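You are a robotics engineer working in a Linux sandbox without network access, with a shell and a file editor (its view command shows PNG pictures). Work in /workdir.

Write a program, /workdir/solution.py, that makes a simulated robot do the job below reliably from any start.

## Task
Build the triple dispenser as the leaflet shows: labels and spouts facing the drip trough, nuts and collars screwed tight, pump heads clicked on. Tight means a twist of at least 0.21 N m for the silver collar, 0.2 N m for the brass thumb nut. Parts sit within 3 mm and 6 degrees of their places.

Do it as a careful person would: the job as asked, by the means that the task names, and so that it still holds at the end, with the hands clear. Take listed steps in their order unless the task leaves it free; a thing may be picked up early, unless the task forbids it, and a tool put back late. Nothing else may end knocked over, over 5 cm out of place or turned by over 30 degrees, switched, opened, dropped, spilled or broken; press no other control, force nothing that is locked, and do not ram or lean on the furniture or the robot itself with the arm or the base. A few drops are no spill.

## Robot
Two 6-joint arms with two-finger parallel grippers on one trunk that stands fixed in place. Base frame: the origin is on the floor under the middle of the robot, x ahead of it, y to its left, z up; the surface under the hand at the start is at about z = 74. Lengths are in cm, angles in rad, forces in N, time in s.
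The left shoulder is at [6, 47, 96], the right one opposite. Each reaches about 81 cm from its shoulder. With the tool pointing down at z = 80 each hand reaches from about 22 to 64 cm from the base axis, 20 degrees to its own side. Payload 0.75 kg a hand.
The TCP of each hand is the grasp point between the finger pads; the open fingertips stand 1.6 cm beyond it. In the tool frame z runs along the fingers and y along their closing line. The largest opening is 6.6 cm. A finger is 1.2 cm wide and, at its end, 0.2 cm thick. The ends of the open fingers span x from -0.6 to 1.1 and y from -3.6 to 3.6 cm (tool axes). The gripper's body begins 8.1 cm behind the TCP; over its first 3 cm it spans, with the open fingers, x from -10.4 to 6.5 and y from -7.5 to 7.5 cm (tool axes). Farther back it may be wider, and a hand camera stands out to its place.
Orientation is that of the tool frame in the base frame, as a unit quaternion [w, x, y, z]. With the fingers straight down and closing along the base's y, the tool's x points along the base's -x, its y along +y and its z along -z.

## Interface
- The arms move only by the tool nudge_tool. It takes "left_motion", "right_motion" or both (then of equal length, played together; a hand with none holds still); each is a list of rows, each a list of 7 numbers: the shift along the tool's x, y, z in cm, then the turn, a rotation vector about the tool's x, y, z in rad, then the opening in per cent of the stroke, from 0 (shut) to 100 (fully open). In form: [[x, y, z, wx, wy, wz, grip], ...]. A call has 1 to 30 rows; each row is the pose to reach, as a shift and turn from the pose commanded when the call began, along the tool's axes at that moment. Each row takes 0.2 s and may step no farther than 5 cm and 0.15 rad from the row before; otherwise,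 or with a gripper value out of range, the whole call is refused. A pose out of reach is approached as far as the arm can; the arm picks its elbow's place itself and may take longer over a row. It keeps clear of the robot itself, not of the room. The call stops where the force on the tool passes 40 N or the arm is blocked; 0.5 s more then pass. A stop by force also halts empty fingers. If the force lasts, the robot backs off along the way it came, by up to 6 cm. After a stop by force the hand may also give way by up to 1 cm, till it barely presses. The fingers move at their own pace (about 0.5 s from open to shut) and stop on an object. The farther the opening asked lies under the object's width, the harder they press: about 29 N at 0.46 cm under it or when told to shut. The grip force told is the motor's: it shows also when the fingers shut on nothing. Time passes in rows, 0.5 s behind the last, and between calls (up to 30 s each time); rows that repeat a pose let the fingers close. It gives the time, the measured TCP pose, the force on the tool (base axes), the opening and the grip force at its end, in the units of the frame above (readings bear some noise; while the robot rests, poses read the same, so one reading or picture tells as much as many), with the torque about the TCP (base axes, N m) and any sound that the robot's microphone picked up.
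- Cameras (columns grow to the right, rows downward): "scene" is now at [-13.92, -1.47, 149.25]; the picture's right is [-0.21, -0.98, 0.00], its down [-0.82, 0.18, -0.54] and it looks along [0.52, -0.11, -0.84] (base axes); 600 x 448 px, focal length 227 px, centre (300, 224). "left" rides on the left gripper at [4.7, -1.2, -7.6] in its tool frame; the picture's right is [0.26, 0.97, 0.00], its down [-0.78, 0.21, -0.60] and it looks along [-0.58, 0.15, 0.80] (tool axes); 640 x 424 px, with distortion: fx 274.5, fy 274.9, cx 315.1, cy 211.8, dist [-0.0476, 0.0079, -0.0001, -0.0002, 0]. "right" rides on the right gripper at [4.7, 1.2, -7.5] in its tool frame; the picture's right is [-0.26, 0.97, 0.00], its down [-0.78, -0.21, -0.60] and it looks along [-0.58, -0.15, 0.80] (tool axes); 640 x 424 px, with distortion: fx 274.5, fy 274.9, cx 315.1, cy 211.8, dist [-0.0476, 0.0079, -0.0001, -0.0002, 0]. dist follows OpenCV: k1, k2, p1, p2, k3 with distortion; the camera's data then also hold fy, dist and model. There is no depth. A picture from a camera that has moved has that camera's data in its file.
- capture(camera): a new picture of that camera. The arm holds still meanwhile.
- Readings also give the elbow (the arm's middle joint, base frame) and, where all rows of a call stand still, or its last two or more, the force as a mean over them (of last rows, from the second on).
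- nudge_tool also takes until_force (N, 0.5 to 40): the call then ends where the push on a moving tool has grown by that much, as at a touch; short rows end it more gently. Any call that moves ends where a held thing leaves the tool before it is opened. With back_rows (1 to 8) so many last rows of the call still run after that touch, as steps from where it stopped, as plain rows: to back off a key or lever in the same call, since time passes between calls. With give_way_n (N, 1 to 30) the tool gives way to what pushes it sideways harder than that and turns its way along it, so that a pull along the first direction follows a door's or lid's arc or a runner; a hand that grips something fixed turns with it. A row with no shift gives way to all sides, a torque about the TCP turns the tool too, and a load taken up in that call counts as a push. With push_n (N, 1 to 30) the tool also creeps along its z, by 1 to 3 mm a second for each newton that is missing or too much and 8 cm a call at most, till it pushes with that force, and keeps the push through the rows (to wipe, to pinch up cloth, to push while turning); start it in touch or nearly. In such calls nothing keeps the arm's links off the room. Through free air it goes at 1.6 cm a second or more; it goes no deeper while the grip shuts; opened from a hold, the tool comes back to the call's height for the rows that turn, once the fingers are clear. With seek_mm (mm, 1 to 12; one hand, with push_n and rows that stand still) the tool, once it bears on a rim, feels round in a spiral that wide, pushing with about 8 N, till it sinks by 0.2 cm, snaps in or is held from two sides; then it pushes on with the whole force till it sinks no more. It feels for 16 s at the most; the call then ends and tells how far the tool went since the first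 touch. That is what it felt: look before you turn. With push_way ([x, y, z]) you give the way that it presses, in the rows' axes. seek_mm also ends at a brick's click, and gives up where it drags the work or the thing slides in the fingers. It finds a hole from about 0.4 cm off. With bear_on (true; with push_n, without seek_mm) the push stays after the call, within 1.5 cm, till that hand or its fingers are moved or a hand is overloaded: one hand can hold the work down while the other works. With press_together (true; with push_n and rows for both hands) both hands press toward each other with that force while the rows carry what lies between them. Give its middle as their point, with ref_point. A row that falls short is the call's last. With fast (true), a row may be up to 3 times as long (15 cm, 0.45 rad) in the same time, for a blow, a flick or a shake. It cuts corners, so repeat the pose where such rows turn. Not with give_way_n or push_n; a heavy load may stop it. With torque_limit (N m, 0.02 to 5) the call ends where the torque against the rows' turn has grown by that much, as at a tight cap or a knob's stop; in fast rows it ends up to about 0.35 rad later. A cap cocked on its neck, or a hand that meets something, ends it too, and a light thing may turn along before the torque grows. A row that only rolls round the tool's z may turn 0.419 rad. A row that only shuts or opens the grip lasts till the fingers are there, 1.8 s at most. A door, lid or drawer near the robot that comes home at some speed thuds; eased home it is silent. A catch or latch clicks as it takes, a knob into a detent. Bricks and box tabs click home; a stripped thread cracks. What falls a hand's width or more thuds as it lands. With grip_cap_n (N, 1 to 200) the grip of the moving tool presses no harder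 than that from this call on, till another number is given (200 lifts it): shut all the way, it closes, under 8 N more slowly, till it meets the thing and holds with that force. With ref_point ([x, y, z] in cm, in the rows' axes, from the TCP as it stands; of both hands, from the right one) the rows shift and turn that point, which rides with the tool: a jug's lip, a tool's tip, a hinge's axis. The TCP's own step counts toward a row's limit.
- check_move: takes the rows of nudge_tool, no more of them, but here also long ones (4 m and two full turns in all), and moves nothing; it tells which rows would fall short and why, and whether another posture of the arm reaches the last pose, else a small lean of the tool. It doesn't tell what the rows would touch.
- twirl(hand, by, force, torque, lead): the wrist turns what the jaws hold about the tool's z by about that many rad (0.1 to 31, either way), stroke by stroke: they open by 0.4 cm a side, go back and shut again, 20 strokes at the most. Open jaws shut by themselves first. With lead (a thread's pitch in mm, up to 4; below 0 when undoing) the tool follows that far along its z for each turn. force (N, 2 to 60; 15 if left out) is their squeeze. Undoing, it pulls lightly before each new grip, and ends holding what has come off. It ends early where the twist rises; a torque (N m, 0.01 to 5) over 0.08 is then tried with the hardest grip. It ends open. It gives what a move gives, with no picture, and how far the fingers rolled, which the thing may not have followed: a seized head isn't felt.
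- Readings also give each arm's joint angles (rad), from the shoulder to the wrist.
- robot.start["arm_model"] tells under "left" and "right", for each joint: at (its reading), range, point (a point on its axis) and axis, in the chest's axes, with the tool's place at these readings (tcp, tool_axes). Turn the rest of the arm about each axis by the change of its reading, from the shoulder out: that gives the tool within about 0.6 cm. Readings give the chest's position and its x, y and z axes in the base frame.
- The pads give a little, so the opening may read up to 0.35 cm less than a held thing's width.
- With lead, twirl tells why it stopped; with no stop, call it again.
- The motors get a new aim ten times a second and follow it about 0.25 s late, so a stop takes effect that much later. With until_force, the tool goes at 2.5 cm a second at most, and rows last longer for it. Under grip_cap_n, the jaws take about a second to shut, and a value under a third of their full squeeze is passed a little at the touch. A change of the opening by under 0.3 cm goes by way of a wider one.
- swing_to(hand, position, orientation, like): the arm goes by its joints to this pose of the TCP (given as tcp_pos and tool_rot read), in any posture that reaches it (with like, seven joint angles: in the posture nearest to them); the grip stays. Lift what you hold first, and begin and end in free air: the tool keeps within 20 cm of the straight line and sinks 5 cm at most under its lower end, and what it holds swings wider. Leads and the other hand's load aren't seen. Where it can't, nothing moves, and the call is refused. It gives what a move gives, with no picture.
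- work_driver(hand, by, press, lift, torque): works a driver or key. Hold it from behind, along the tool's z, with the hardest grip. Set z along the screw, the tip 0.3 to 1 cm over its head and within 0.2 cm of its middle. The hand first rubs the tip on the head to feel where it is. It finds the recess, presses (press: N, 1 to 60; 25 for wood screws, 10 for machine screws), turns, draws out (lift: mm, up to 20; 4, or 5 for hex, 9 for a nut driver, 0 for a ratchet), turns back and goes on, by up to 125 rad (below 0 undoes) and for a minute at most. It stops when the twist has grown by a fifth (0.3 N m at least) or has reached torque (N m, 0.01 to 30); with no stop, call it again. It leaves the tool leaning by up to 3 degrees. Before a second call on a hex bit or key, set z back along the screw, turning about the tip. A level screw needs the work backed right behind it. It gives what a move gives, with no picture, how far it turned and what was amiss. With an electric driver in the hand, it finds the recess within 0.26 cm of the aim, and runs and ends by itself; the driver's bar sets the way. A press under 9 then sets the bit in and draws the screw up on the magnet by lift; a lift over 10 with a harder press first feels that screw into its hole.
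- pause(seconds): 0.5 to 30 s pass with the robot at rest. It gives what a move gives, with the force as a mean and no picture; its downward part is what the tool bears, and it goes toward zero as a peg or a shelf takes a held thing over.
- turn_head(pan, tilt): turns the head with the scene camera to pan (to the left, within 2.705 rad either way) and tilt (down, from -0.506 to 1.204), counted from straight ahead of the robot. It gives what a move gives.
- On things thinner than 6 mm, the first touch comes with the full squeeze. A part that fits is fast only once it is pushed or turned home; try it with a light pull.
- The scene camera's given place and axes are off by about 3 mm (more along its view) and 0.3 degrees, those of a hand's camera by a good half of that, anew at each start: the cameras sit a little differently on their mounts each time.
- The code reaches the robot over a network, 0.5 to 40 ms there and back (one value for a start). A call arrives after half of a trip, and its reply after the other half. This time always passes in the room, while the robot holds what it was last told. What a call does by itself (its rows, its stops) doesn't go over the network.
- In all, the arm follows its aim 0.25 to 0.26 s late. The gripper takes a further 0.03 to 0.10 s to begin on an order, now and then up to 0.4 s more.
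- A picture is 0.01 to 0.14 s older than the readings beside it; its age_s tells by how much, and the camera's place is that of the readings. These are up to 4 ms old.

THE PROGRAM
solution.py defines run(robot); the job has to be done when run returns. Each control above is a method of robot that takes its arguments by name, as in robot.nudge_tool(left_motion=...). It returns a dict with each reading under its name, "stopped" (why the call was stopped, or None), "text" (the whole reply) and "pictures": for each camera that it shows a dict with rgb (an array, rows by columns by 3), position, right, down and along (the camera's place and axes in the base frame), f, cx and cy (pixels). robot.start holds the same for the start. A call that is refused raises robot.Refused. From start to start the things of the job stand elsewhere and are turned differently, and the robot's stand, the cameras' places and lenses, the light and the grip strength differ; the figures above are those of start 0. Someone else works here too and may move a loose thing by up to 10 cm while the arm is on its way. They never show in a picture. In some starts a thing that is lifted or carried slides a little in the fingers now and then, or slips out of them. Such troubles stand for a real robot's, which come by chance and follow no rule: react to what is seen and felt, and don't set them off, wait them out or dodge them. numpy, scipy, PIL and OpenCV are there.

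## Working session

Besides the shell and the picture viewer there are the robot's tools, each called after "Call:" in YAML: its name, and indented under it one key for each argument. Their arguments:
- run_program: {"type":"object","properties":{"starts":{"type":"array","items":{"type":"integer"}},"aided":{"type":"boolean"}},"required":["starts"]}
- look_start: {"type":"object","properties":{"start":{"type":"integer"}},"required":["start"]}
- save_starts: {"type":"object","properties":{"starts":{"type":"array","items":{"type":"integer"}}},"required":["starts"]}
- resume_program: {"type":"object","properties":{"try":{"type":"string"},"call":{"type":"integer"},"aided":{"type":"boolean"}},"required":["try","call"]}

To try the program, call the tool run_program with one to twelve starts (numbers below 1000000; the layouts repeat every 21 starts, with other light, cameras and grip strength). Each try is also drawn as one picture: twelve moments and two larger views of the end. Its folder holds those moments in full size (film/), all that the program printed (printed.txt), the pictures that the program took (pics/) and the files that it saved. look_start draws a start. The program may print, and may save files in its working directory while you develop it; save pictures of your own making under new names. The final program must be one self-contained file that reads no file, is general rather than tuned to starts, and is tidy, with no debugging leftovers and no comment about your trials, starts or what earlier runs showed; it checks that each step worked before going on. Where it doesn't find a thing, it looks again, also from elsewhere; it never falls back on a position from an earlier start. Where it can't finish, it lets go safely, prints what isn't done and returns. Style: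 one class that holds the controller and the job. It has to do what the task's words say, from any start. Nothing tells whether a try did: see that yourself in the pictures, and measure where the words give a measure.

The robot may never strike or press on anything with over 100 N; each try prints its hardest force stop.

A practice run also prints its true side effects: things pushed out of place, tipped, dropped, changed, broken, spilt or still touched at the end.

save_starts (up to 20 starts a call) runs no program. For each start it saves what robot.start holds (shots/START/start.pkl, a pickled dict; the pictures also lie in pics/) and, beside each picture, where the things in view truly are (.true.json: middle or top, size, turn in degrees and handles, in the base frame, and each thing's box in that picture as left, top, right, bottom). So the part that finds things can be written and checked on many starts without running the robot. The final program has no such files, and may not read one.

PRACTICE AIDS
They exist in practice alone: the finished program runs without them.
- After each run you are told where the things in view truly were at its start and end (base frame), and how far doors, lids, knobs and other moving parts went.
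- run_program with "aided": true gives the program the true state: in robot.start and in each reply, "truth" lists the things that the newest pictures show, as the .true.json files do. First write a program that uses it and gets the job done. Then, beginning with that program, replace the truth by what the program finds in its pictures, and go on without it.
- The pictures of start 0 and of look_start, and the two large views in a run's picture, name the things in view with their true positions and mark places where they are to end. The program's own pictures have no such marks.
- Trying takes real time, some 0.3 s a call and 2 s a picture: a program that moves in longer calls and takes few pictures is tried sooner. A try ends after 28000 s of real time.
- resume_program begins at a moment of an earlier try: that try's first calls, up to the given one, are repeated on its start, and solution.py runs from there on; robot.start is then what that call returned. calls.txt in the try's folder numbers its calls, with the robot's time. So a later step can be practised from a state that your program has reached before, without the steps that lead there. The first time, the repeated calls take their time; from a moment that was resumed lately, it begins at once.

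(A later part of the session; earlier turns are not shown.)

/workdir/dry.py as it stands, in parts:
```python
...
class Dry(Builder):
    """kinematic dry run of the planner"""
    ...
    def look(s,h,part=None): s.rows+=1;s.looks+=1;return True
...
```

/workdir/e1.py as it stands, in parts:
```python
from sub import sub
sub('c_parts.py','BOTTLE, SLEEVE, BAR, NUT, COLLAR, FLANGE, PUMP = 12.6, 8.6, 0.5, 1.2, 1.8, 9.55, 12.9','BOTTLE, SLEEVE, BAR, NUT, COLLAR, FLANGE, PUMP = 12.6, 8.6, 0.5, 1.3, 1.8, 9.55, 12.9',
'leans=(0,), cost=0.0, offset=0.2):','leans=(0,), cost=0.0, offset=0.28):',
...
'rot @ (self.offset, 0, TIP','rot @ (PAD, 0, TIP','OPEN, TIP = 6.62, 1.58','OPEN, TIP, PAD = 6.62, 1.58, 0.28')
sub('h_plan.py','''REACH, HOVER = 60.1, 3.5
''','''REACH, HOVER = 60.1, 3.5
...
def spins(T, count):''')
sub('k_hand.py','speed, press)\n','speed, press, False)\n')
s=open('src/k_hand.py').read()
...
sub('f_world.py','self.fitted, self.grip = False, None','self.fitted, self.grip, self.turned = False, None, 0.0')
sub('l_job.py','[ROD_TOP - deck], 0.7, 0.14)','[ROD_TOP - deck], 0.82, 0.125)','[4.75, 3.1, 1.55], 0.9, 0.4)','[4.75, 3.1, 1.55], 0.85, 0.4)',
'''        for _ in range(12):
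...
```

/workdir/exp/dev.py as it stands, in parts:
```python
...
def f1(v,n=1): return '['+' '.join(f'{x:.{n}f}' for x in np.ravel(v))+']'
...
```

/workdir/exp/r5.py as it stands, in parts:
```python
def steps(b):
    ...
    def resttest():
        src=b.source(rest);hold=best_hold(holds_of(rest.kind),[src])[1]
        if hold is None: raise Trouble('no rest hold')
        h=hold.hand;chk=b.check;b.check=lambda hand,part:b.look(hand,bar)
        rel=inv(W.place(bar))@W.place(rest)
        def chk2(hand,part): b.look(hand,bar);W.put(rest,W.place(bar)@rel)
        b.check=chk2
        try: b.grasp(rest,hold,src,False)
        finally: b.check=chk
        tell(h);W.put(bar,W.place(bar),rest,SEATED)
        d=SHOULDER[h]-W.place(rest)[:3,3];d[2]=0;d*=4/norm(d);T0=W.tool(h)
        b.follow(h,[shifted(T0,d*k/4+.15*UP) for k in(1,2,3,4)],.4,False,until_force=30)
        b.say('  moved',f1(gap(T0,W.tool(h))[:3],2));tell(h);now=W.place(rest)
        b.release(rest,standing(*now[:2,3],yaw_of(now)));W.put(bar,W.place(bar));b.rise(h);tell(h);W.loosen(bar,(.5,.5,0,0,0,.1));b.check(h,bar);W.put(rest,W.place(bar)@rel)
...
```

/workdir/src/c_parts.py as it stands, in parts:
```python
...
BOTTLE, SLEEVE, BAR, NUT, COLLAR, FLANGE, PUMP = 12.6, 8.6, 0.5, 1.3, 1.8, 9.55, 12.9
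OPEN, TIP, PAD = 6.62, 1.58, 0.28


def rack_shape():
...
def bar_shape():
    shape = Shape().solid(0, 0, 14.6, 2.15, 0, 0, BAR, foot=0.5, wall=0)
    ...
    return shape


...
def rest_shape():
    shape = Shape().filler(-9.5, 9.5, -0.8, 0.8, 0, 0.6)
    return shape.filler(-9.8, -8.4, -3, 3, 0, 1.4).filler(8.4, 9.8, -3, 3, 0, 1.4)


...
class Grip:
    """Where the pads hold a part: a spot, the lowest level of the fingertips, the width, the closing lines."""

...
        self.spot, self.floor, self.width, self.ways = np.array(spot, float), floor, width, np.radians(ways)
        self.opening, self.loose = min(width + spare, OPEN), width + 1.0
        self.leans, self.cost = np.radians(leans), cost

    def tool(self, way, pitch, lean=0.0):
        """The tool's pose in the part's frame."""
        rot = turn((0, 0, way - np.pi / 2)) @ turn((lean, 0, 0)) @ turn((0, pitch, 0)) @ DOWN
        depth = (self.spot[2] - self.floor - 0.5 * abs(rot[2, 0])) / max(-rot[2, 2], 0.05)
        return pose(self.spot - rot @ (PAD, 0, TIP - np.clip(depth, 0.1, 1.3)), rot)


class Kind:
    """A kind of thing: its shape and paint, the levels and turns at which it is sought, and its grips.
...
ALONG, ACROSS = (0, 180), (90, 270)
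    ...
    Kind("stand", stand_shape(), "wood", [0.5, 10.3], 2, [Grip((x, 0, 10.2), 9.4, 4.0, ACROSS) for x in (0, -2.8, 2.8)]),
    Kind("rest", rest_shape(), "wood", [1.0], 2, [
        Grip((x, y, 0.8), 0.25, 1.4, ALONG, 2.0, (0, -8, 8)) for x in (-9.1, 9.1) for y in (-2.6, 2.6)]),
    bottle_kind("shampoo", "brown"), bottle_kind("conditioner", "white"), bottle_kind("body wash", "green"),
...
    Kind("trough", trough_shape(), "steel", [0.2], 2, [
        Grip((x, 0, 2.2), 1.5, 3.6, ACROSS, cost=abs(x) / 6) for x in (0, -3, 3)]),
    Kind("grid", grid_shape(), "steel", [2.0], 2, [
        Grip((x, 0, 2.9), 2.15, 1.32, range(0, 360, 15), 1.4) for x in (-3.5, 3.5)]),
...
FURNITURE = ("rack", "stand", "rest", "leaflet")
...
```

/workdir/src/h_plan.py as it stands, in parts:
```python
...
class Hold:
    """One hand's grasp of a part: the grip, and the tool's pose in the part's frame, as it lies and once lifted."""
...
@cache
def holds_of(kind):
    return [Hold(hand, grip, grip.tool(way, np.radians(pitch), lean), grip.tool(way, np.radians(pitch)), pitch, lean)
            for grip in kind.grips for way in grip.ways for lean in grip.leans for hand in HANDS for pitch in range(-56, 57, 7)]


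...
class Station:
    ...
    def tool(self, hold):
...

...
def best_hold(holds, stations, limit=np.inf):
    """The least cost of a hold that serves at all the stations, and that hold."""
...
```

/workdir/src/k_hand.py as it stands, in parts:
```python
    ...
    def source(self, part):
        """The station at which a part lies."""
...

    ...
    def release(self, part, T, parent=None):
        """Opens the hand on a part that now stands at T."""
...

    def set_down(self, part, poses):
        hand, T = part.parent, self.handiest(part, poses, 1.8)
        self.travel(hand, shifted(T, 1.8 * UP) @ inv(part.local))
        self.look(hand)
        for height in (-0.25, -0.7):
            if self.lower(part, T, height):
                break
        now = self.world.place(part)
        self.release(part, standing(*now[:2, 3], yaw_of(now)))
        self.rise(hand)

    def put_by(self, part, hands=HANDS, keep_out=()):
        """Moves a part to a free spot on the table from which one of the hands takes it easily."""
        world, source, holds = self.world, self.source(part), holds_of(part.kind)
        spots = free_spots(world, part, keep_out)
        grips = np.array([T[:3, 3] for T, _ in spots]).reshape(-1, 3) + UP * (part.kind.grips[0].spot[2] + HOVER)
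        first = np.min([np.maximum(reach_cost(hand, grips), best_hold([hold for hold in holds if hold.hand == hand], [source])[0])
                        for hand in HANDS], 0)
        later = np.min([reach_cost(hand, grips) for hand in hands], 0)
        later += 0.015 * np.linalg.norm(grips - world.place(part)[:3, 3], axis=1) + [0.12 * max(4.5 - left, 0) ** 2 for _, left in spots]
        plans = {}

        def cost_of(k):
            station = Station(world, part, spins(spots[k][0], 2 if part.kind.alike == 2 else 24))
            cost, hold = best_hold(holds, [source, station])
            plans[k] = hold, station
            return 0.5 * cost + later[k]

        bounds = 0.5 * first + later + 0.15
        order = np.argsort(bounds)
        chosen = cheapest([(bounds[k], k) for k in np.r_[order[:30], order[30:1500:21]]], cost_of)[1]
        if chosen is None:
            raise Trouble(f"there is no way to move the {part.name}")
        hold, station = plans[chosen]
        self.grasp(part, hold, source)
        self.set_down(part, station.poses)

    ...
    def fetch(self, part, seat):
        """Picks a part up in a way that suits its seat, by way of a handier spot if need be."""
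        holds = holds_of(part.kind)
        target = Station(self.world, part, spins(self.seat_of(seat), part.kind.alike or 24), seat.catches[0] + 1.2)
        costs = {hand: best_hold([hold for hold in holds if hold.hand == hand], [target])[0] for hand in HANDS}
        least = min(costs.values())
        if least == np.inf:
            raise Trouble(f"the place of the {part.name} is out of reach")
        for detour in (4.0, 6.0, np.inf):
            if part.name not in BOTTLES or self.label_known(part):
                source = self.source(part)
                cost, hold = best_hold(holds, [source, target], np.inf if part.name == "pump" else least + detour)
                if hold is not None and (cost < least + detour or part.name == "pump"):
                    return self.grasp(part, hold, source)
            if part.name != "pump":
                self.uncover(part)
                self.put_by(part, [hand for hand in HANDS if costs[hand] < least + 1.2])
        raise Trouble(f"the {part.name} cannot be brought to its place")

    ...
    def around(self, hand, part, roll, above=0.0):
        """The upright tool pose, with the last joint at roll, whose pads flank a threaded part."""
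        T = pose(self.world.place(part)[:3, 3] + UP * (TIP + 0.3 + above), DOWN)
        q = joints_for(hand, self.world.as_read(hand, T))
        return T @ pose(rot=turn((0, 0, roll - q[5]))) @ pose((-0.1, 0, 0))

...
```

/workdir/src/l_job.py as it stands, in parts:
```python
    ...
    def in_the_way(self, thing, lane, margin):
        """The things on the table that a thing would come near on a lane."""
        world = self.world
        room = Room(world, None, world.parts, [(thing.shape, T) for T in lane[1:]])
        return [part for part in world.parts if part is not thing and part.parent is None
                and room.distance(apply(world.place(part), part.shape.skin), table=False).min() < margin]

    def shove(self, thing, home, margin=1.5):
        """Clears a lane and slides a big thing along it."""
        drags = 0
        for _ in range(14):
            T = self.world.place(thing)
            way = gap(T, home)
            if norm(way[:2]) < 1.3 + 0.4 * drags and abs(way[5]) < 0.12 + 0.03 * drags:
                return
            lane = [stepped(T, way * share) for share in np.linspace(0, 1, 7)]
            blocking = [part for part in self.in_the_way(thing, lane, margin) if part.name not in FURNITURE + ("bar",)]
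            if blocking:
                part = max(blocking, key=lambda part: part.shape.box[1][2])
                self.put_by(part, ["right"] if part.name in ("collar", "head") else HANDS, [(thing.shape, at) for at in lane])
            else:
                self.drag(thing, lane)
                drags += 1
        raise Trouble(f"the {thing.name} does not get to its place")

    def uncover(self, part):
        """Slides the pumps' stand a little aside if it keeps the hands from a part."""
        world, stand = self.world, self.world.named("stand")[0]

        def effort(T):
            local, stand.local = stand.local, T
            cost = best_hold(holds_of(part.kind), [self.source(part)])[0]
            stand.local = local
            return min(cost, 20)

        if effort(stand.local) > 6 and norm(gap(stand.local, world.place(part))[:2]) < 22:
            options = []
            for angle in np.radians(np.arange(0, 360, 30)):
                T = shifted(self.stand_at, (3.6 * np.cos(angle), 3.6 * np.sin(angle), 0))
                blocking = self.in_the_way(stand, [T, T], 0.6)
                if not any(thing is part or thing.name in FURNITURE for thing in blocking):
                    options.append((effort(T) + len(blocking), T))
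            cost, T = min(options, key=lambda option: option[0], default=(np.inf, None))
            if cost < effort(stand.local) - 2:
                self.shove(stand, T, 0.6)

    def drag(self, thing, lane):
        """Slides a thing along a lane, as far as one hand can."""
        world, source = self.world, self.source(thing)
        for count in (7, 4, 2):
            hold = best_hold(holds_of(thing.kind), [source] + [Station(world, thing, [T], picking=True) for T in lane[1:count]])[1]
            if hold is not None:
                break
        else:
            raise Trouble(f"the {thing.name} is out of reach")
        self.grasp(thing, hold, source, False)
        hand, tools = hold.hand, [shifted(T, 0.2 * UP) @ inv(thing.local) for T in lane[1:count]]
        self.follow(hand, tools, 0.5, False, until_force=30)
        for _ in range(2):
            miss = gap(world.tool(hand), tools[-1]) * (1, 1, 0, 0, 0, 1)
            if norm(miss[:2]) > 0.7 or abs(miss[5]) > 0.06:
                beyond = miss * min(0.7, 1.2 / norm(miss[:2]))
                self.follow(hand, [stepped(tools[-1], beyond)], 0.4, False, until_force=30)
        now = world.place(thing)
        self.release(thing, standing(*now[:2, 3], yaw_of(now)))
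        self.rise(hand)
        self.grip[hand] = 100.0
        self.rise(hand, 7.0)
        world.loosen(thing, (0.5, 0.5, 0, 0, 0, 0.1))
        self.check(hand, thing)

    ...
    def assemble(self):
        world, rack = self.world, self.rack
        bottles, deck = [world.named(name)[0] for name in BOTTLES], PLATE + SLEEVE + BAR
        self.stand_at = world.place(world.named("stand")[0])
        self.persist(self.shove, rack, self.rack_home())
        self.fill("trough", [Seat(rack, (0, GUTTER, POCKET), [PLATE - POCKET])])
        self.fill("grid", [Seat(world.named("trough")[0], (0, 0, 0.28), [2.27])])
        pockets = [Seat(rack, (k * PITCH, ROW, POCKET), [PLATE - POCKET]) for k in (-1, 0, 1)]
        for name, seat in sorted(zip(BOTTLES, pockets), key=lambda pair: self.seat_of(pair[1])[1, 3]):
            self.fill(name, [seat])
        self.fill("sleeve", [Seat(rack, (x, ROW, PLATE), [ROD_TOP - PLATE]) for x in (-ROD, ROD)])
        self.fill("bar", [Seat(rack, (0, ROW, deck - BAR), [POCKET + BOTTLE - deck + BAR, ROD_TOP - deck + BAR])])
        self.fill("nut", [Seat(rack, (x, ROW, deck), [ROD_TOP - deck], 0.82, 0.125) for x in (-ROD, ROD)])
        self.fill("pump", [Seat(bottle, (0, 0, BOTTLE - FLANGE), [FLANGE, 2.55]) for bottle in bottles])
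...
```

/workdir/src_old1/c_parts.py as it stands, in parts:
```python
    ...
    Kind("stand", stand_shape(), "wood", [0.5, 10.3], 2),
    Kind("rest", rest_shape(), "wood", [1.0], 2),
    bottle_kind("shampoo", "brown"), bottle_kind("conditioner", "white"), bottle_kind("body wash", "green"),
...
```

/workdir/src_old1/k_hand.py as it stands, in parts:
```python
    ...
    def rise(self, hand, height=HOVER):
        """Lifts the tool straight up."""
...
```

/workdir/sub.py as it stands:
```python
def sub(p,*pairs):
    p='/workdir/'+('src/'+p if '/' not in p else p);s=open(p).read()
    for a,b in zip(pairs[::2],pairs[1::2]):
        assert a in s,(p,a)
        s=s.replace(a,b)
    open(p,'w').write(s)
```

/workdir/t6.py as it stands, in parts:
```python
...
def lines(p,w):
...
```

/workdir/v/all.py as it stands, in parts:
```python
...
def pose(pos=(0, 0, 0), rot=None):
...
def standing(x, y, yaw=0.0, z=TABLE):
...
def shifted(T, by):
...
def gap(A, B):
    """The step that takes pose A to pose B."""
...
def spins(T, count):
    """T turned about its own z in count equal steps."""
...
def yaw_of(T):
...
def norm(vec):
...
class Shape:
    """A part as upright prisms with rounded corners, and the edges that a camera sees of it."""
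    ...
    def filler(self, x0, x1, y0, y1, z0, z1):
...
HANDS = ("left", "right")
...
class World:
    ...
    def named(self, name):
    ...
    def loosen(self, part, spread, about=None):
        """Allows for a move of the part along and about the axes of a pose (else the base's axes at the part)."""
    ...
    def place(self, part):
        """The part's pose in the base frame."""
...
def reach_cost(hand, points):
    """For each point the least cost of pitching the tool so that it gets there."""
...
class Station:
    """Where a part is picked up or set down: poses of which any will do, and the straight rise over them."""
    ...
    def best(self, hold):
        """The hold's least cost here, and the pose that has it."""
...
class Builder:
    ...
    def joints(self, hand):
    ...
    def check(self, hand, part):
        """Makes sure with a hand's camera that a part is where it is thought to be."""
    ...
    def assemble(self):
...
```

View /workdir/v/a.png

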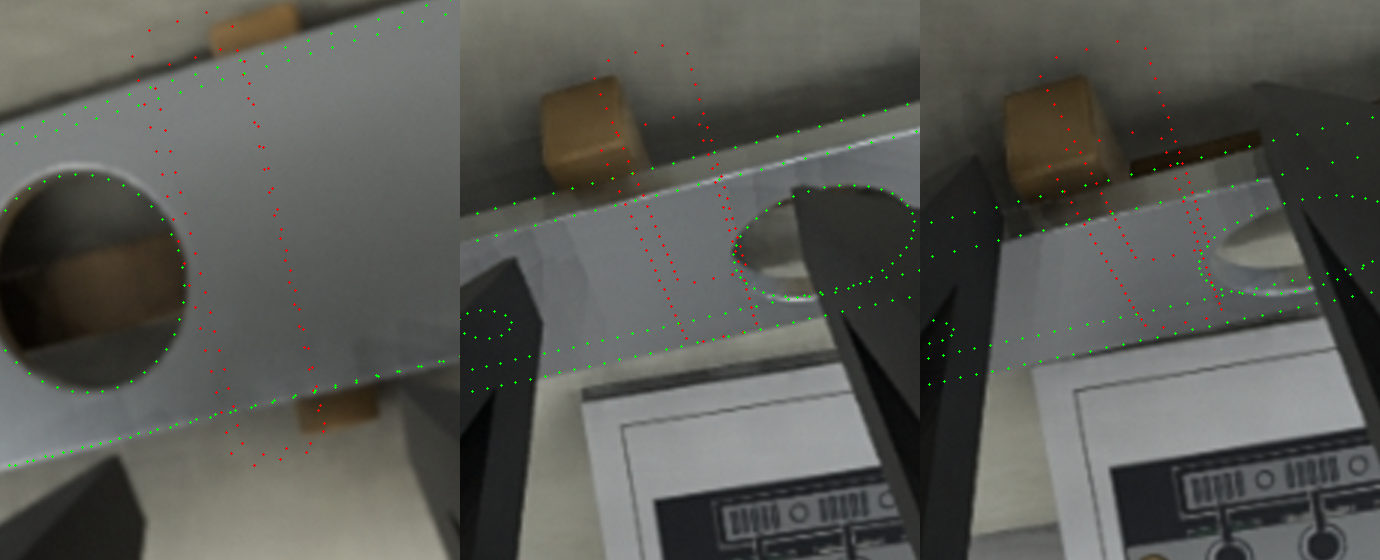

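```bash
cd /workdir; cat > e2.py <<'EOF'
from sub import sub
sub('c_parts.py','''    shape = Shape().filler(-9.5, 9.5, -0.8, 0.8, 0, 0.6)
    return shape.filler(-9.8, -8.4, -3, 3, 0, 1.4).filler(8.4, 9.8, -3, 3, 0, 1.4)''','''    shape = Shape().filler(-10, 10, -0.7, 0.7, 0, 0.6)
    return shape.filler(-10.9, -9.5, -2.7, 2.7, 0, 1.4).filler(9.5, 10.9, -2.7, 2.7, 0, 1.4)''',
'''Kind("rest", rest_shape(), "wood", [1.0], 2, [
        Grip((x, y, 0.8), 0.25, 1.4, ALONG, 2.0, (0, -8, 8)) for x in (-9.1, 9.1) for y in (-2.6, 2.6)]),''','''Kind("rest", rest_shape(), "wood", [1.0], 2),''',
'''    """Where the pads hold a part: a spot, the lowest level of the fingertips, the width, the closing lines."""

    def __init__(self, spot, floor, width, ways=(0,), spare=2.4, leans=(0,), cost=0.0):''','''    """Where the pads hold a part: a spot, the lowest level of the fingertips, the width, the closing lines.

    firm tells what the grip is good for: SLIDING the part, also CARRYING it, or also FITTING it.
    """

    def __init__(self, spot, floor, width, ways=(0,), spare=2.4, leans=(0,), cost=0.0, firm=FITTING, steepest=56):''',
'''        self.leans, self.cost = np.radians(leans), cost''','''        self.leans, self.cost, self.firm, self.steepest = np.radians(leans), cost, firm, steepest''',
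'''OPEN, TIP, PAD = 6.62, 1.58, 0.28
''','''OPEN, TIP, PAD = 6.62, 1.58, 0.28
SLIDING, CARRYING, FITTING = range(3)
''',
'''    Kind("bar", bar_shape(), "steel", [1.8], 2, [Grip((0, 0, 0.3), -0.5, 4.3, ACROSS, 1.6)] + [
        Grip((x, 0, 0.3), -0.25, 4.55, ALONG, 1.4, (0, -5, 5, -10, 10), 1.0) for x in (-3.5, 3.5)]),''',
'''    Kind("bar", bar_shape(), "steel", [1.8], 2, [Grip((0, 0, 0.3), -0.5, 4.3, ACROSS, 1.6)] + [
        grip for side in (-1, 1) for grip in (
            Grip((3.5 * side, 0, 0.3), -0.5, 4.3, ACROSS, 1.6, cost=0.6),
            Grip((3.5 * side, 0, 0.3), -0.25, 4.55, ALONG, 1.4, (0, -5, 5, -10, 10), 1.5, CARRYING, 35),
            Grip((13.3 * side, 0, 0.3), -0.5, 4.3, ACROSS, 1.4, (0, -6, 6, -12, 12), firm=SLIDING))]),''')
sub('h_plan.py','''def holds_of(kind):
    return [Hold(hand, grip, grip.tool(way, np.radians(pitch), lean), grip.tool(way, np.radians(pitch)), pitch, lean)
            for grip in kind.grips for way in grip.ways for lean in grip.leans for hand in HANDS for pitch in range(-56, 57, 7)]''',
'''def holds_of(kind, firm=CARRYING):
    return [Hold(hand, grip, grip.tool(way, np.radians(pitch), lean), grip.tool(way, np.radians(pitch)), pitch, lean)
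            for grip in kind.grips if grip.firm >= firm for way in grip.ways for lean in grip.leans for hand in HANDS
            for pitch in range(-grip.steepest, grip.steepest + 1, 7)]''')
sub('k_hand.py','''        holds = holds_of(part.kind)
        target =''','''        holds = holds_of(part.kind, FITTING)
        target =''','''        self.look(hand)
        goal = self.around(hand, part, self.joints(hand)[5])''','''        world.loosen(self.rack, (0.15, 0.15, 0, 0, 0, 0.008))
        self.check(hand, self.rack)
        goal = self.around(hand, part, self.joints(hand)[5])''','@ pose((-0.1, 0, 0))','@ pose((-0.05, 0, 0))')
sub('l_job.py','''        world, stand = self.world, self.world.named("stand")[0]

        def effort(T):
            local, stand.local = stand.local, T
            cost = best_hold(holds_of(part.kind), [self.source(part)])[0]
            stand.local = local
            return min(cost, 20)

        if effort(stand.local) > 6 and norm(gap(stand.local, world.place(part))[:2]) < 22:
            options = []
            for angle in np.radians(np.arange(0, 360, 30)):
                T = shifted(self.stand_at, (3.6 * np.cos(angle), 3.6 * np.sin(angle), 0))
                blocking = self.in_the_way(stand, [T, T], 0.6)
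                if not any(thing is part or thing.name in FURNITURE for thing in blocking):
                    options.append((effort(T) + len(blocking), T))
            cost, T = min(options, key=lambda option: option[0], default=(np.inf, None))
            if cost < effort(stand.local) - 2:
                self.shove(stand, T, 0.6)
''','''        world = self.world
        stand, rest = world.named("stand")[0], world.named("rest")[0]
        if norm(gap(stand.local, world.place(part))[:2]) < 22:
            ring = [(3.6 * np.cos(angle), 3.6 * np.sin(angle), 0) for angle in np.radians(np.arange(0, 360, 30))]
            self.ease(part, stand, [shifted(self.stand_at, by) for by in ring], 6)
        if part.name == "bar" and norm(gap(world.place(rest), world.place(part))[:2]) < 1.5:
            self.ease(part, part, [shifted(world.place(part) @ pose((by, 0, 0)), (-1.5, 0, 0)) for by in (-4, 4)], 5)

    def ease(self, part, thing, poses, bearable):
        """If a part is hard to pick up, slides a thing to the pose that helps most."""
        def effort(T):
            local, thing.local = thing.local, T
            cost = best_hold(holds_of(part.kind), [self.source(part)])[0]
            thing.local = local
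            return min(cost, 20)

        if effort(thing.local) > bearable:
            options = [(effort(thing.local) - 1.5, None)]
            for T in poses:
                blocking = [near for near in self.in_the_way(thing, [T, T], 0.6) if near.name != "rest" or thing is not part]
                if not any(near is part or near.name in FURNITURE for near in blocking):
                    options.append((effort(T) + len(blocking), T))
            T = min(options, key=lambda option: option[0])[1]
            if T is not None:
                self.shove(thing, T, 0.6)
''','''"""Slides the pumps' stand a little aside if it keeps the hands from a part."""''','''"""Slides the pumps' stand aside if it keeps the hands from a part, and draws a far bar nearer on its rest."""''',
'''best_hold(holds_of(thing.kind), [source] +''','''best_hold(holds_of(thing.kind, SLIDING), [source] +''',
'''        self.release(thing, standing(*now[:2, 3], yaw_of(now)))
        self.rise(hand)
        self.grip''','''        self.release(thing, standing(*now[:2, 3], yaw_of(now), lane[0][2, 3]))
        self.rise(hand)
        self.grip''','0.82, 0.125)','0.78, 0.125)')
EOF
python3 e2.py; (python3 dry.py 0 1 2 3 4 5 6 7 8 9 > v/d1.txt 2>&1 & python3 dry.py 10 11 12 13 14 15 16 17 18 19 > v/d2.txt 2>&1; wait); cat v/d1.txt v/d2.txt | sed 's/ P//g;s/pump/pu/g;s/coll/co/g;s/head/he/g;s/slee/sl/g;s/trou/tr/g;s/grid/gr/g' | cut -c1-420
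```

```text
0 sham:l0>[45,15] gr:r7>[27,-38] tr:r0>[57,-58] nut:l0>[30,14] rack:r0 tr:r0 gr:r0 body:l35 cond:l35>[47,-5] cond:r7 sham:l7 sl:l21>[45,-3] sl:r7 sl:l0 bar:r28>[40,-31] bar:r0 nut:l21>[47,-3] nut:r7 nut:l0 pu:r0 pu:r0 pu:r7 co:r0 co:r0 co:r7 he:r0 he:r0 he:r0 | 1108s looks 242 cpu 35
1 gr:r0>[37,-36] tr:l0>[40,42] he:r7>[35,-48] co:r0>[62,-36] co:r7>[32,-41] nut:l0>[55,25] nut:l7>[30,14] rack:l14 tr:l0 gr:r0 body:l35>[47,-5] body:r7 cond:l28 sham:l7 sl:l21>[45,-3] sl:r7 sl:l0 bar:l21^ bar:l35^>[50,-1] bar:r7 nut:r21 nut:l0 pu:r0 pu:r0 pu:r7 co:r7 co:r7 co:r0 he:r0 he:r0 he:r35>[62,-38] he:r0 | 1207s looks 254 cpu 42
2 gr:r0>[30,-38] tr:l0>[35,47] co:r0>[45,-23] rack:l7 tr:l7 gr:r0 body:l35 cond:l21 sham:l7 sl:l21>[45,-3] sl:r7 sl:l0 bar:l21 nut:l14>[45,2] nut:r21 nut:l0 pu:r0 pu:r7 pu:r21 co:r7 co:r0 co:l0 he:r0 he:r0 he:r0 | 1069s looks 233 cpu 30
3 sham:l0>[48,17] tr:r0>[42,-53] rack:r0 tr:r0 gr:r7 sham:l35 cond:l21 body:l14 sl:r21 sl:l0 bar:r28 nut:r0 nut:l0 pu:r0 pu:r0 pu:r7 co:r0 co:r0 co:r0 he:r0 he:r0 he:r0 | 1015s looks 224 cpu 28
4 tr:l0>[58,37] he:r0>[60,-45] rack:l7 tr:l7 gr:r0 body:l35 cond:l21 sham:l7 sl:l21>[45,-3] sl:r7 sl:l0 bar:l14>[48,9] bar:l14 nut:r28 nut:l0 pu:r0 pu:r0 pu:r7 co:r0 co:r14 co:r0 he:r0 he:r7 he:r14 | 1059s looks 232 cpu 31
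5 sham:l0>[30,19] tr:r0>[50,-33] he:r0>[42,-53] rack:r28 tr:r0 gr:r0 body:l35>[47,-5] body:r7 cond:l21 sham:l7 sl:l21>[45,-3] sl:r7 sl:l0 bar:r35>[52,-13] bar:r0 pu:r0 pu:r0 pu:r7 co:r0 co:r0 he:r0 he:r0 | 696s looks 166 cpu 21
6 gr:r0>[32,-33] tr:l0>[45,22] rack:r14 tr:l7 gr:r0 body:l35 cond:l21 sham:l21 sl:l0>[25,12] sl:r14 sl:l0 bar:r28>[40,-58] bar:r0 nut:l0>[27,12] nut:l42 nut:l7 pu:r0 pu:r0 pu:r7 co:r21 co:r7 !!! there is no way to move the coar | 916s looks 187 cpu 30
7 gr:r0>[28,-38] tr:r0>[45,-36] he:r0>[58,-43] rack:l7 tr:r0 gr:r0 body:l35 cond:l21 sham:l7 sl:l21>[45,-3] sl:r7 sl:l0 bar:l28 nut:l0>[28,12] nut:l42 nut:l0 pu:r0 pu:r7 pu:r14 co:r0 stan:r0 co:r14>[62,-36] co:r0 he:r0 he:r0 | 942s looks 209 cpu 26
8 tr:r0>[62,-46] he:r0>[60,-25] co:r7>[30,-30] rack:r0 tr:r0 gr:r0 body:l35 cond:l21 sham:l14 sl:l21>[45,-3] sl:r7 sl:l0 bar:r28>[43,-56] bar:r0 pu:r0 pu:r0 pu:r7 co:r0 co:r0 he:r7 he:r0 | 672s looks 163 cpu 21
9 tr:l0>[38,49] he:r0>[62,-43] rack:l21 tr:l7 gr:r0 body:l0>[32,12] body:r21 cond:l28 sham:l14 sl:l0>[32,10] sl:r14 sl:l0 bar:l35>[52,0] bar:r14 nut:l0>[33,12] nut:r21 nut:l0 pu:r0 pu:r0 pu:r7 co:r0 co:r28 co:r21 he:r0 he:r7 he:r7 | 1109s looks 234 cpu 28
10 sham:l0>[38,17] tr:r0>[37,-58] he:r0>[60,-58] rack:r7 tr:r0 gr:r0 sham:l35 cond:l21 body:l7 sl:l0>[28,12] sl:r14 sl:l0 bar:l35^ bar:r35^>[52,-8] bar:r7 nut:l0>[28,12] nut:l42 nut:l7 pu:r0 pu:r0 pu:r7 co:r0 co:r0 co:l7 he:r0 he:r0 he:r35>[55,-20] he:r0 | 1161s looks 240 cpu 36
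11 tr:l0>[27,25] he:r0>[45,-31] he:r7>[32,-48] he:r0>[55,-48] co:r0>[35,-28] rack:l14 tr:l14 gr:r0 sham:l35 cond:l21 body:l7 sl:l0>[25,7] sl:r0 sl:l0 bar:l21>[50,12] bar:l14 nut:l0>[28,12] nut:l42 nut:l0 pu:r0 pu:r0 pu:r7 co:r7 co:r35 co:r28 he:r7 he:r0 he:r0 | 1181s looks 243 cpu 33
12 gr:r0>[27,-36] tr:r0>[37,-55] rack:l14 tr:r0 gr:r0 sham:l0>[28,12] sham:r14 cond:l21 body:l7 sl:l0>[28,12] sl:r14 sl:l0 bar:l28 nut:l0>[28,12] nut:l42 nut:l7 pu:r0 pu:r0 pu:r7 co:r0 co:r14 co:r0 he:r0 he:r0 he:r0 | 1100s looks 231 cpu 32
13 gr:r0>[32,-40] tr:l0>[37,20] he:r0>[50,-53] rack:r14 tr:l7 gr:r0 body:l0>[32,12] body:r21 cond:l28 sham:l21 sl:l0>[32,12] sl:r21 sl:l0 bar:r35>[63,-55] bar:r0 nut:l0>[33,12] nut:r21 nut:l0 pu:r0 pu:r7 pu:r14 co:r0 co:r0 stan:r0 co:r28>[53,-13] co:r0 he:r0 he:r0 he:r0 | 1153s looks 245 cpu 39
14 gr:r0>[45,-40] tr:l0>[55,37] he:r0>[30,-31] co:r0>[57,-35] rack:r0 tr:l7 gr:r0 body:l35 cond:l21 sham:l7 sl:l21>[45,-3] sl:r7 sl:l0 bar:r35>[60,-46] bar:r0 nut:r35 nut:l0 pu:r21 pu:r28 pu:r35 co:r0 co:r0 co:r0 he:r0 he:r0 he:r0 | 1086s looks 236 cpu 33
15 gr:r0>[35,-38] tr:r0>[53,-46] he:r0>[35,-55] rack:r14 tr:r0 gr:r0 body:l28>[50,0] body:r21 cond:l28 sham:l28 sl:l0>[30,9] sl:r14 sl:l0 bar:l35>[52,2] bar:l14 nut:l0>[30,12] nut:r14 nut:l0 pu:r21 pu:r28 pu:r35 co:r0 co:r0 co:r7 he:r0 he:r0 he:r0 | 1108s looks 237 cpu 30
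16 tr:l7>[48,30] he:r7>[45,-46] rack:r0 tr:l7 gr:r0 body:l35 cond:l21 sham:l7 sl:l21>[45,-3] sl:r7 sl:l0 bar:r21>[50,-8] bar:r0 nut:l21>[48,-3] nut:r7 nut:l7 pu:r0 pu:r7 pu:r7 co:r7 co:r0 co:r0 he:r0 he:r0 he:r0 | 1068s looks 233 cpu 29
17 cond:l0>[30,17] tr:l0>[53,22] co:r0>[28,-28] rack:r0 tr:l7 gr:r0 body:l35>[48,-5] body:r7 cond:l21 sham:l7 sl:l21>[45,-3] sl:r7 sl:l0 bar:r35>[48,-8] bar:r0 pu:r0 pu:r0 pu:r7 co:r7 co:r0 he:r0 he:r14 | 694s looks 166 cpu 25
18 gr:r0>[35,-38] tr:l0>[35,22] he:r0>[55,-48] he:r0>[40,-53] co:r0>[32,-56] rack:l28 tr:l14 gr:r0 body:l0>[32,15] body:r28 cond:l28 sham:l14 sl:l0>[32,12] sl:r21 sl:l0 bar:l21^ bar:l35^>[52,-5] bar:r14 nut:l7>[30,12] nut:r14 nut:l0 pu:r14 pu:r14 pu:r21 co:r0 co:r0 co:r7 he:r0 he:r0 he:r0 | 1155s looks 248 cpu 38
19 tr:l7>[55,20] co:r0>[50,-38] nut:l7>[40,24] rack:r0 tr:l7 gr:r7 body:l35 cond:l21 sham:l7 sl:l21>[45,-3] sl:r7 sl:l0 bar:r7 nut:l7>[45,2] nut:r21 nut:l28 pu:r0 pu:r7 pu:r7 co:r0 co:r0 co:r7 he:r0 he:r0 he:r0 | 1070s looks 233 cpu 30
```

```bash
cd /workdir; cat > e3.py <<'EOF'
from sub import sub
sub('k_hand.py','''    def put_by(self, part, hands=HANDS, keep_out=()):
        """Moves a part to a free spot on the table from which one of the hands takes it easily."""''','''    def put_by(self, part, hands=HANDS, keep_out=(), target=None):
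        """Moves a part to a free spot on the table from which one of the hands takes it easily, to a target if that is known."""''',
'''        later = np.min([reach_cost(hand, grips) for hand in hands], 0)
        later += 0.015 * np.linalg.norm(grips - world.place(part)[:3, 3], axis=1) + [0.12 * max(4.5 - left, 0) ** 2 for _, left in spots]
        plans = {}
''','''        later = np.min([reach_cost(hand, grips) for hand in hands], 0)
        own = 0.015 * np.linalg.norm(grips - world.place(part)[:3, 3], axis=1) + [0.12 * max(4.5 - left, 0) ** 2 for _, left in spots]
        onward, plans = [hold for hold in holds_of(part.kind, FITTING) if hold.hand in hands], {}
''','''            plans[k] = hold, station
            return 0.5 * cost + later[k]

        bounds = 0.5 * first + later + 0.15
''','''            if hold is None:
                return np.inf
            plans[k] = hold, station
            again = Station(world, part, spins(station.best(hold)[1], 1 if part.kind.alike else 24), picking=True)
            return 0.5 * cost + own[k] + best_hold(onward, [again] + [target] * (target is not None), 12)[0]

        bounds = 0.5 * first + later + own + 0.6
''','''self.put_by(part, [hand for hand in HANDS if costs[hand] < least + 1.2])''','''self.put_by(part, [hand for hand in HANDS if costs[hand] < least + 1.2], target=target)''')
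EOF
python3 e3.py; cat > t45.py <<'EOF'
from dry import *
b=Dry(int(sys.argv[1]))
try: b.assemble()
except Trouble as e:
    print(e,b.out[-3:])
    for p in b.world.parts: print(p.name,f1(b.world.place(p)[:3,3],0),int(np.degrees(yaw_of(b.world.place(p)))),end=' | ')
EOF
(python3 t45.py 6 & python3 dry.py 12; wait) | cut -c1-1200
```

```text
there is no way to move the collar ['coll:r21', 'coll:r7', 'P']
stand [50 -34 74] 83 | rack [33 -7 74] -90 | shampoo [35 0 75] -90 | pump [35 0 78] 119 | conditioner [35 -7 75] -90 | pump [35 -7 78] 119 | body wash [35 -14 75] -90 | pump [35 -14 78] 119 | sleeve [35 -20 76] -14 | sleeve [35 6 76] 44 | bar [35 -7 85] -90 | rest [61 -5 74] -89 | trough [29 -7 75] -90 | grid [29 -7 75] 90 | collar [35 -14 86] 0 | head [66 -49 74] -18 | collar [35 -7 86] -89 | head [52 -48 74] -14 | leaflet [68 -7 74] -88 | nut [35 -20 85] -105 | nut [35 6 85] -45 | head [36 -41 74] -59 | collar [82 11 74] 0 | 12 grid:r0>[27,-36] trou:r0>[37,-55] rack:l14 trou:r0 P grid:r0 sham:l0 P>[28,12] sham:r14 P cond:l21 P body:l7 P slee:l0>[28,12] slee:r14 P slee:l0 P bar:l28 nut:l0>[25,7] nut:r0 P nut:l7 pump:r0 pump:r0 pump:r7 coll:r0 coll:r14 P coll:r0 P head:r0 head:r0 P head:r0 P | 1098s looks 231 cpu 34
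```

```bash
cd /workdir && ls && wc -l src/*.py && cat src/l_job.py
```

```text
KEEP
ba.py
build.py
cam.py
devlib.py
dry.py
e1.py
e2.py
e3.py
exp
lg.sh
lq.sh
ov.py
pics
probe_res.pkl
runfaces.sh
runs
sheet.py
shots
show.py
solution.py
src
src_old1
start0
sub.py
t1.py
t10.py
t11.py
t12.py
t13.py
t14.py
t15.py
t16.py
t17.py
t18.py
t1shapes.py
t2.py
t20.py
t21.py
t22.py
t23.py
t24.py
t25.py
t26.py
t27.py
t28.py
t3.py
t30.py
t31.py
t32.py
t33.py
t34.py
t35.py
t4.py
t40.py
t41.py
t42.py
t43.py
t44.py
t45.py
t5.py
t6.py
t7.py
t8.py
t9.py
v
    82 src/a_geom.py
   135 src/b_shape.py
   155 src/c_parts.py
   199 src/d_view.py
    82 src/e_kin.py
   355 src/f_world.py
   115 src/g_find.py
   229 src/h_plan.py
   243 src/i_ctrl.py
   205 src/j_see.py
   275 src/k_hand.py
   153 src/l_job.py
     0 src/z_run.py
  2228 total

    # -------------------------------------------------------------- the job

    def persist(self, action, *args):
        """Tries an action anew after each trouble."""
        for left in range(5, -1, -1):
            try:
                while self.lost:
                    self.seek(self.lost[0], [self.view])
                return action(*args)
            except Trouble as trouble:
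                self.recover(trouble)
                if not left:
                    raise

    def recover(self, trouble):
        """Takes the hands away from what they were at."""
        for hand in HANDS:
            if self.world.load(hand) is None and self.grip[hand] == 0:
                self.set_grip(hand, self.world.readings[hand].width + 1.0)
            if hand != self.watching and self.world.tool(hand)[2, 3] < TABLE + 22:
                self.rise(hand, HOVER)

    def rack_home(self):
        """Where the rack has to stand for the arms to reach all its seats from straight above."""
        yaw = np.copysign(np.pi / 2, yaw_of(self.world.place(self.rack)))
        for x in np.arange(35, 41, 0.5):
            home = standing(x, np.sqrt(55.3 ** 2 - (x - 6) ** 2) - 54, yaw) @ pose((0, -ROW, 0))
            if self.world.from_edge(apply(home, self.rack.shape.skin)[:, :2]).min() > 2.5:
                break
        return home

    def in_the_way(self, thing, lane, margin):
        """The things on the table that a thing would come near on a lane."""
        world = self.world
        room = Room(world, None, world.parts, [(thing.shape, T) for T in lane[1:]])
        return [part for part in world.parts if part is not thing and part.parent is None
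                and room.distance(apply(world.place(part), part.shape.skin), table=False).min() < margin]

    def shove(self, thing, home, margin=1.5):
        """Clears a lane and slides a big thing along it."""
        drags = 0
        for _ in range(14):
            T = self.world.place(thing)
            way = gap(T, home)
            if norm(way[:2]) < 1.3 + 0.4 * drags and abs(way[5]) < 0.12 + 0.03 * drags:
                return
            lane = [stepped(T, way * share) for share in np.linspace(0, 1, 7)]
            blocking = [part for part in self.in_the_way(thing, lane, margin) if part.name not in FURNITURE + ("bar",)]
            if blocking:
                part = max(blocking, key=lambda part: part.shape.box[1][2])
                self.put_by(part, ["right"] if part.name in ("collar", "head") else HANDS, [(thing.shape, at) for at in lane])
            else:
                self.drag(thing, lane)
                drags += 1
        raise Trouble(f"the {thing.name} does not get to its place")

    def uncover(self, part):
        """Slides the pumps' stand aside if it keeps the hands from a part, and draws a far bar nearer on its rest."""
        world = self.world
        stand, rest = world.named("stand")[0], world.named("rest")[0]
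        if norm(gap(stand.local, world.place(part))[:2]) < 22:
            ring = [(3.6 * np.cos(angle), 3.6 * np.sin(angle), 0) for angle in np.radians(np.arange(0, 360, 30))]
            self.ease(part, stand, [shifted(self.stand_at, by) for by in ring], 6)
        if part.name == "bar" and norm(gap(world.place(rest), world.place(part))[:2]) < 1.5:
            self.ease(part, part, [shifted(world.place(part) @ pose((by, 0, 0)), (-1.5, 0, 0)) for by in (-4, 4)], 5)

    def ease(self, part, thing, poses, bearable):
        """If a part is hard to pick up, slides a thing to the pose that helps most."""
        def effort(T):
            local, thing.local = thing.local, T
            cost = best_hold(holds_of(part.kind), [self.source(part)])[0]
            thing.local = local
            return min(cost, 20)

        if effort(thing.local) > bearable:
            options = [(effort(thing.local) - 1.5, None)]
            for T in poses:
                blocking = [near for near in self.in_the_way(thing, [T, T], 0.6) if near.name != "rest" or thing is not part]
                if not any(near is part or near.name in FURNITURE for near in blocking):
                    options.append((effort(T) + len(blocking), T))
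            T = min(options, key=lambda option: option[0])[1]
            if T is not None:
                self.shove(thing, T, 0.6)

    def drag(self, thing, lane):
        """Slides a thing along a lane, as far as one hand can."""
        world, source = self.world, self.source(thing)
        for count in (7, 4, 2):
            hold = best_hold(holds_of(thing.kind, SLIDING), [source] + [Station(world, thing, [T], picking=True) for T in lane[1:count]])[1]
            if hold is not None:
                break
        else:
            raise Trouble(f"the {thing.name} is out of reach")
        self.grasp(thing, hold, source, False)
        hand, tools = hold.hand, [shifted(T, 0.2 * UP) @ inv(thing.local) for T in lane[1:count]]
        self.follow(hand, tools, 0.5, False, until_force=30)
        for _ in range(2):
            miss = gap(world.tool(hand), tools[-1]) * (1, 1, 0, 0, 0, 1)
            if norm(miss[:2]) > 0.7 or abs(miss[5]) > 0.06:
                beyond = miss * min(0.7, 1.2 / norm(miss[:2]))
                self.follow(hand, [stepped(tools[-1], beyond)], 0.4, False, until_force=30)
        now = world.place(thing)
        self.release(thing, standing(*now[:2, 3], yaw_of(now), lane[0][2, 3]))
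        self.rise(hand)
        self.grip[hand] = 100.0
        self.rise(hand, 7.0)
        world.loosen(thing, (0.5, 0.5, 0, 0, 0, 0.1))
        self.check(hand, thing)

    def fit(self, part, seat):
        if part.parent is not seat.parent:
            self.heard = ""
            if part.parent not in HANDS:
                self.fetch(part, seat)
            self.insert(part, seat)
        if seat.thread:
            self.screw(part, seat)
        part.fitted = True

    def fill(self, name, seats):
        """Fits the parts of a name into the seats, pairing them from right to left."""
        world = self.world
        parts = sorted(world.named(name), key=lambda part: world.place(part)[1, 3])
        for part, seat in zip(parts, sorted(seats, key=lambda seat: self.seat_of(seat)[1, 3])):
            self.persist(self.fit, part, seat)

    def build(self):
        world = self.world
        views = self.survey()
        for shift in (-4, 4):
            if self.take_stock(views):
                views += [view for hand in HANDS for view in self.sweep(hand, world.parts, shift)]
            else:
                break
        self.assemble()

    def assemble(self):
        world, rack = self.world, self.rack
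        bottles, deck = [world.named(name)[0] for name in BOTTLES], PLATE + SLEEVE + BAR
        self.stand_at = world.place(world.named("stand")[0])
        self.persist(self.shove, rack, self.rack_home())
        self.fill("trough", [Seat(rack, (0, GUTTER, POCKET), [PLATE - POCKET])])
        self.fill("grid", [Seat(world.named("trough")[0], (0, 0, 0.28), [2.27])])
        pockets = [Seat(rack, (k * PITCH, ROW, POCKET), [PLATE - POCKET]) for k in (-1, 0, 1)]
        for name, seat in sorted(zip(BOTTLES, pockets), key=lambda pair: self.seat_of(pair[1])[1, 3]):
            self.fill(name, [seat])
        self.fill("sleeve", [Seat(rack, (x, ROW, PLATE), [ROD_TOP - PLATE]) for x in (-ROD, ROD)])
        self.fill("bar", [Seat(rack, (0, ROW, deck - BAR), [POCKET + BOTTLE - deck + BAR, ROD_TOP - deck + BAR])])
        self.fill("nut", [Seat(rack, (x, ROW, deck), [ROD_TOP - deck], 0.78, 0.125) for x in (-ROD, ROD)])
        self.fill("pump", [Seat(bottle, (0, 0, BOTTLE - FLANGE), [FLANGE, 2.55]) for bottle in bottles])
        self.fill("collar", [Seat(bottle, (0, 0, 11.2), [4.75, 3.1, 1.55], 0.85, 0.4) for bottle in bottles])
        self.fill("head", [Seat(bottle, (0, 0, 14.95), [1.0], clicks=True) for bottle in bottles])
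```

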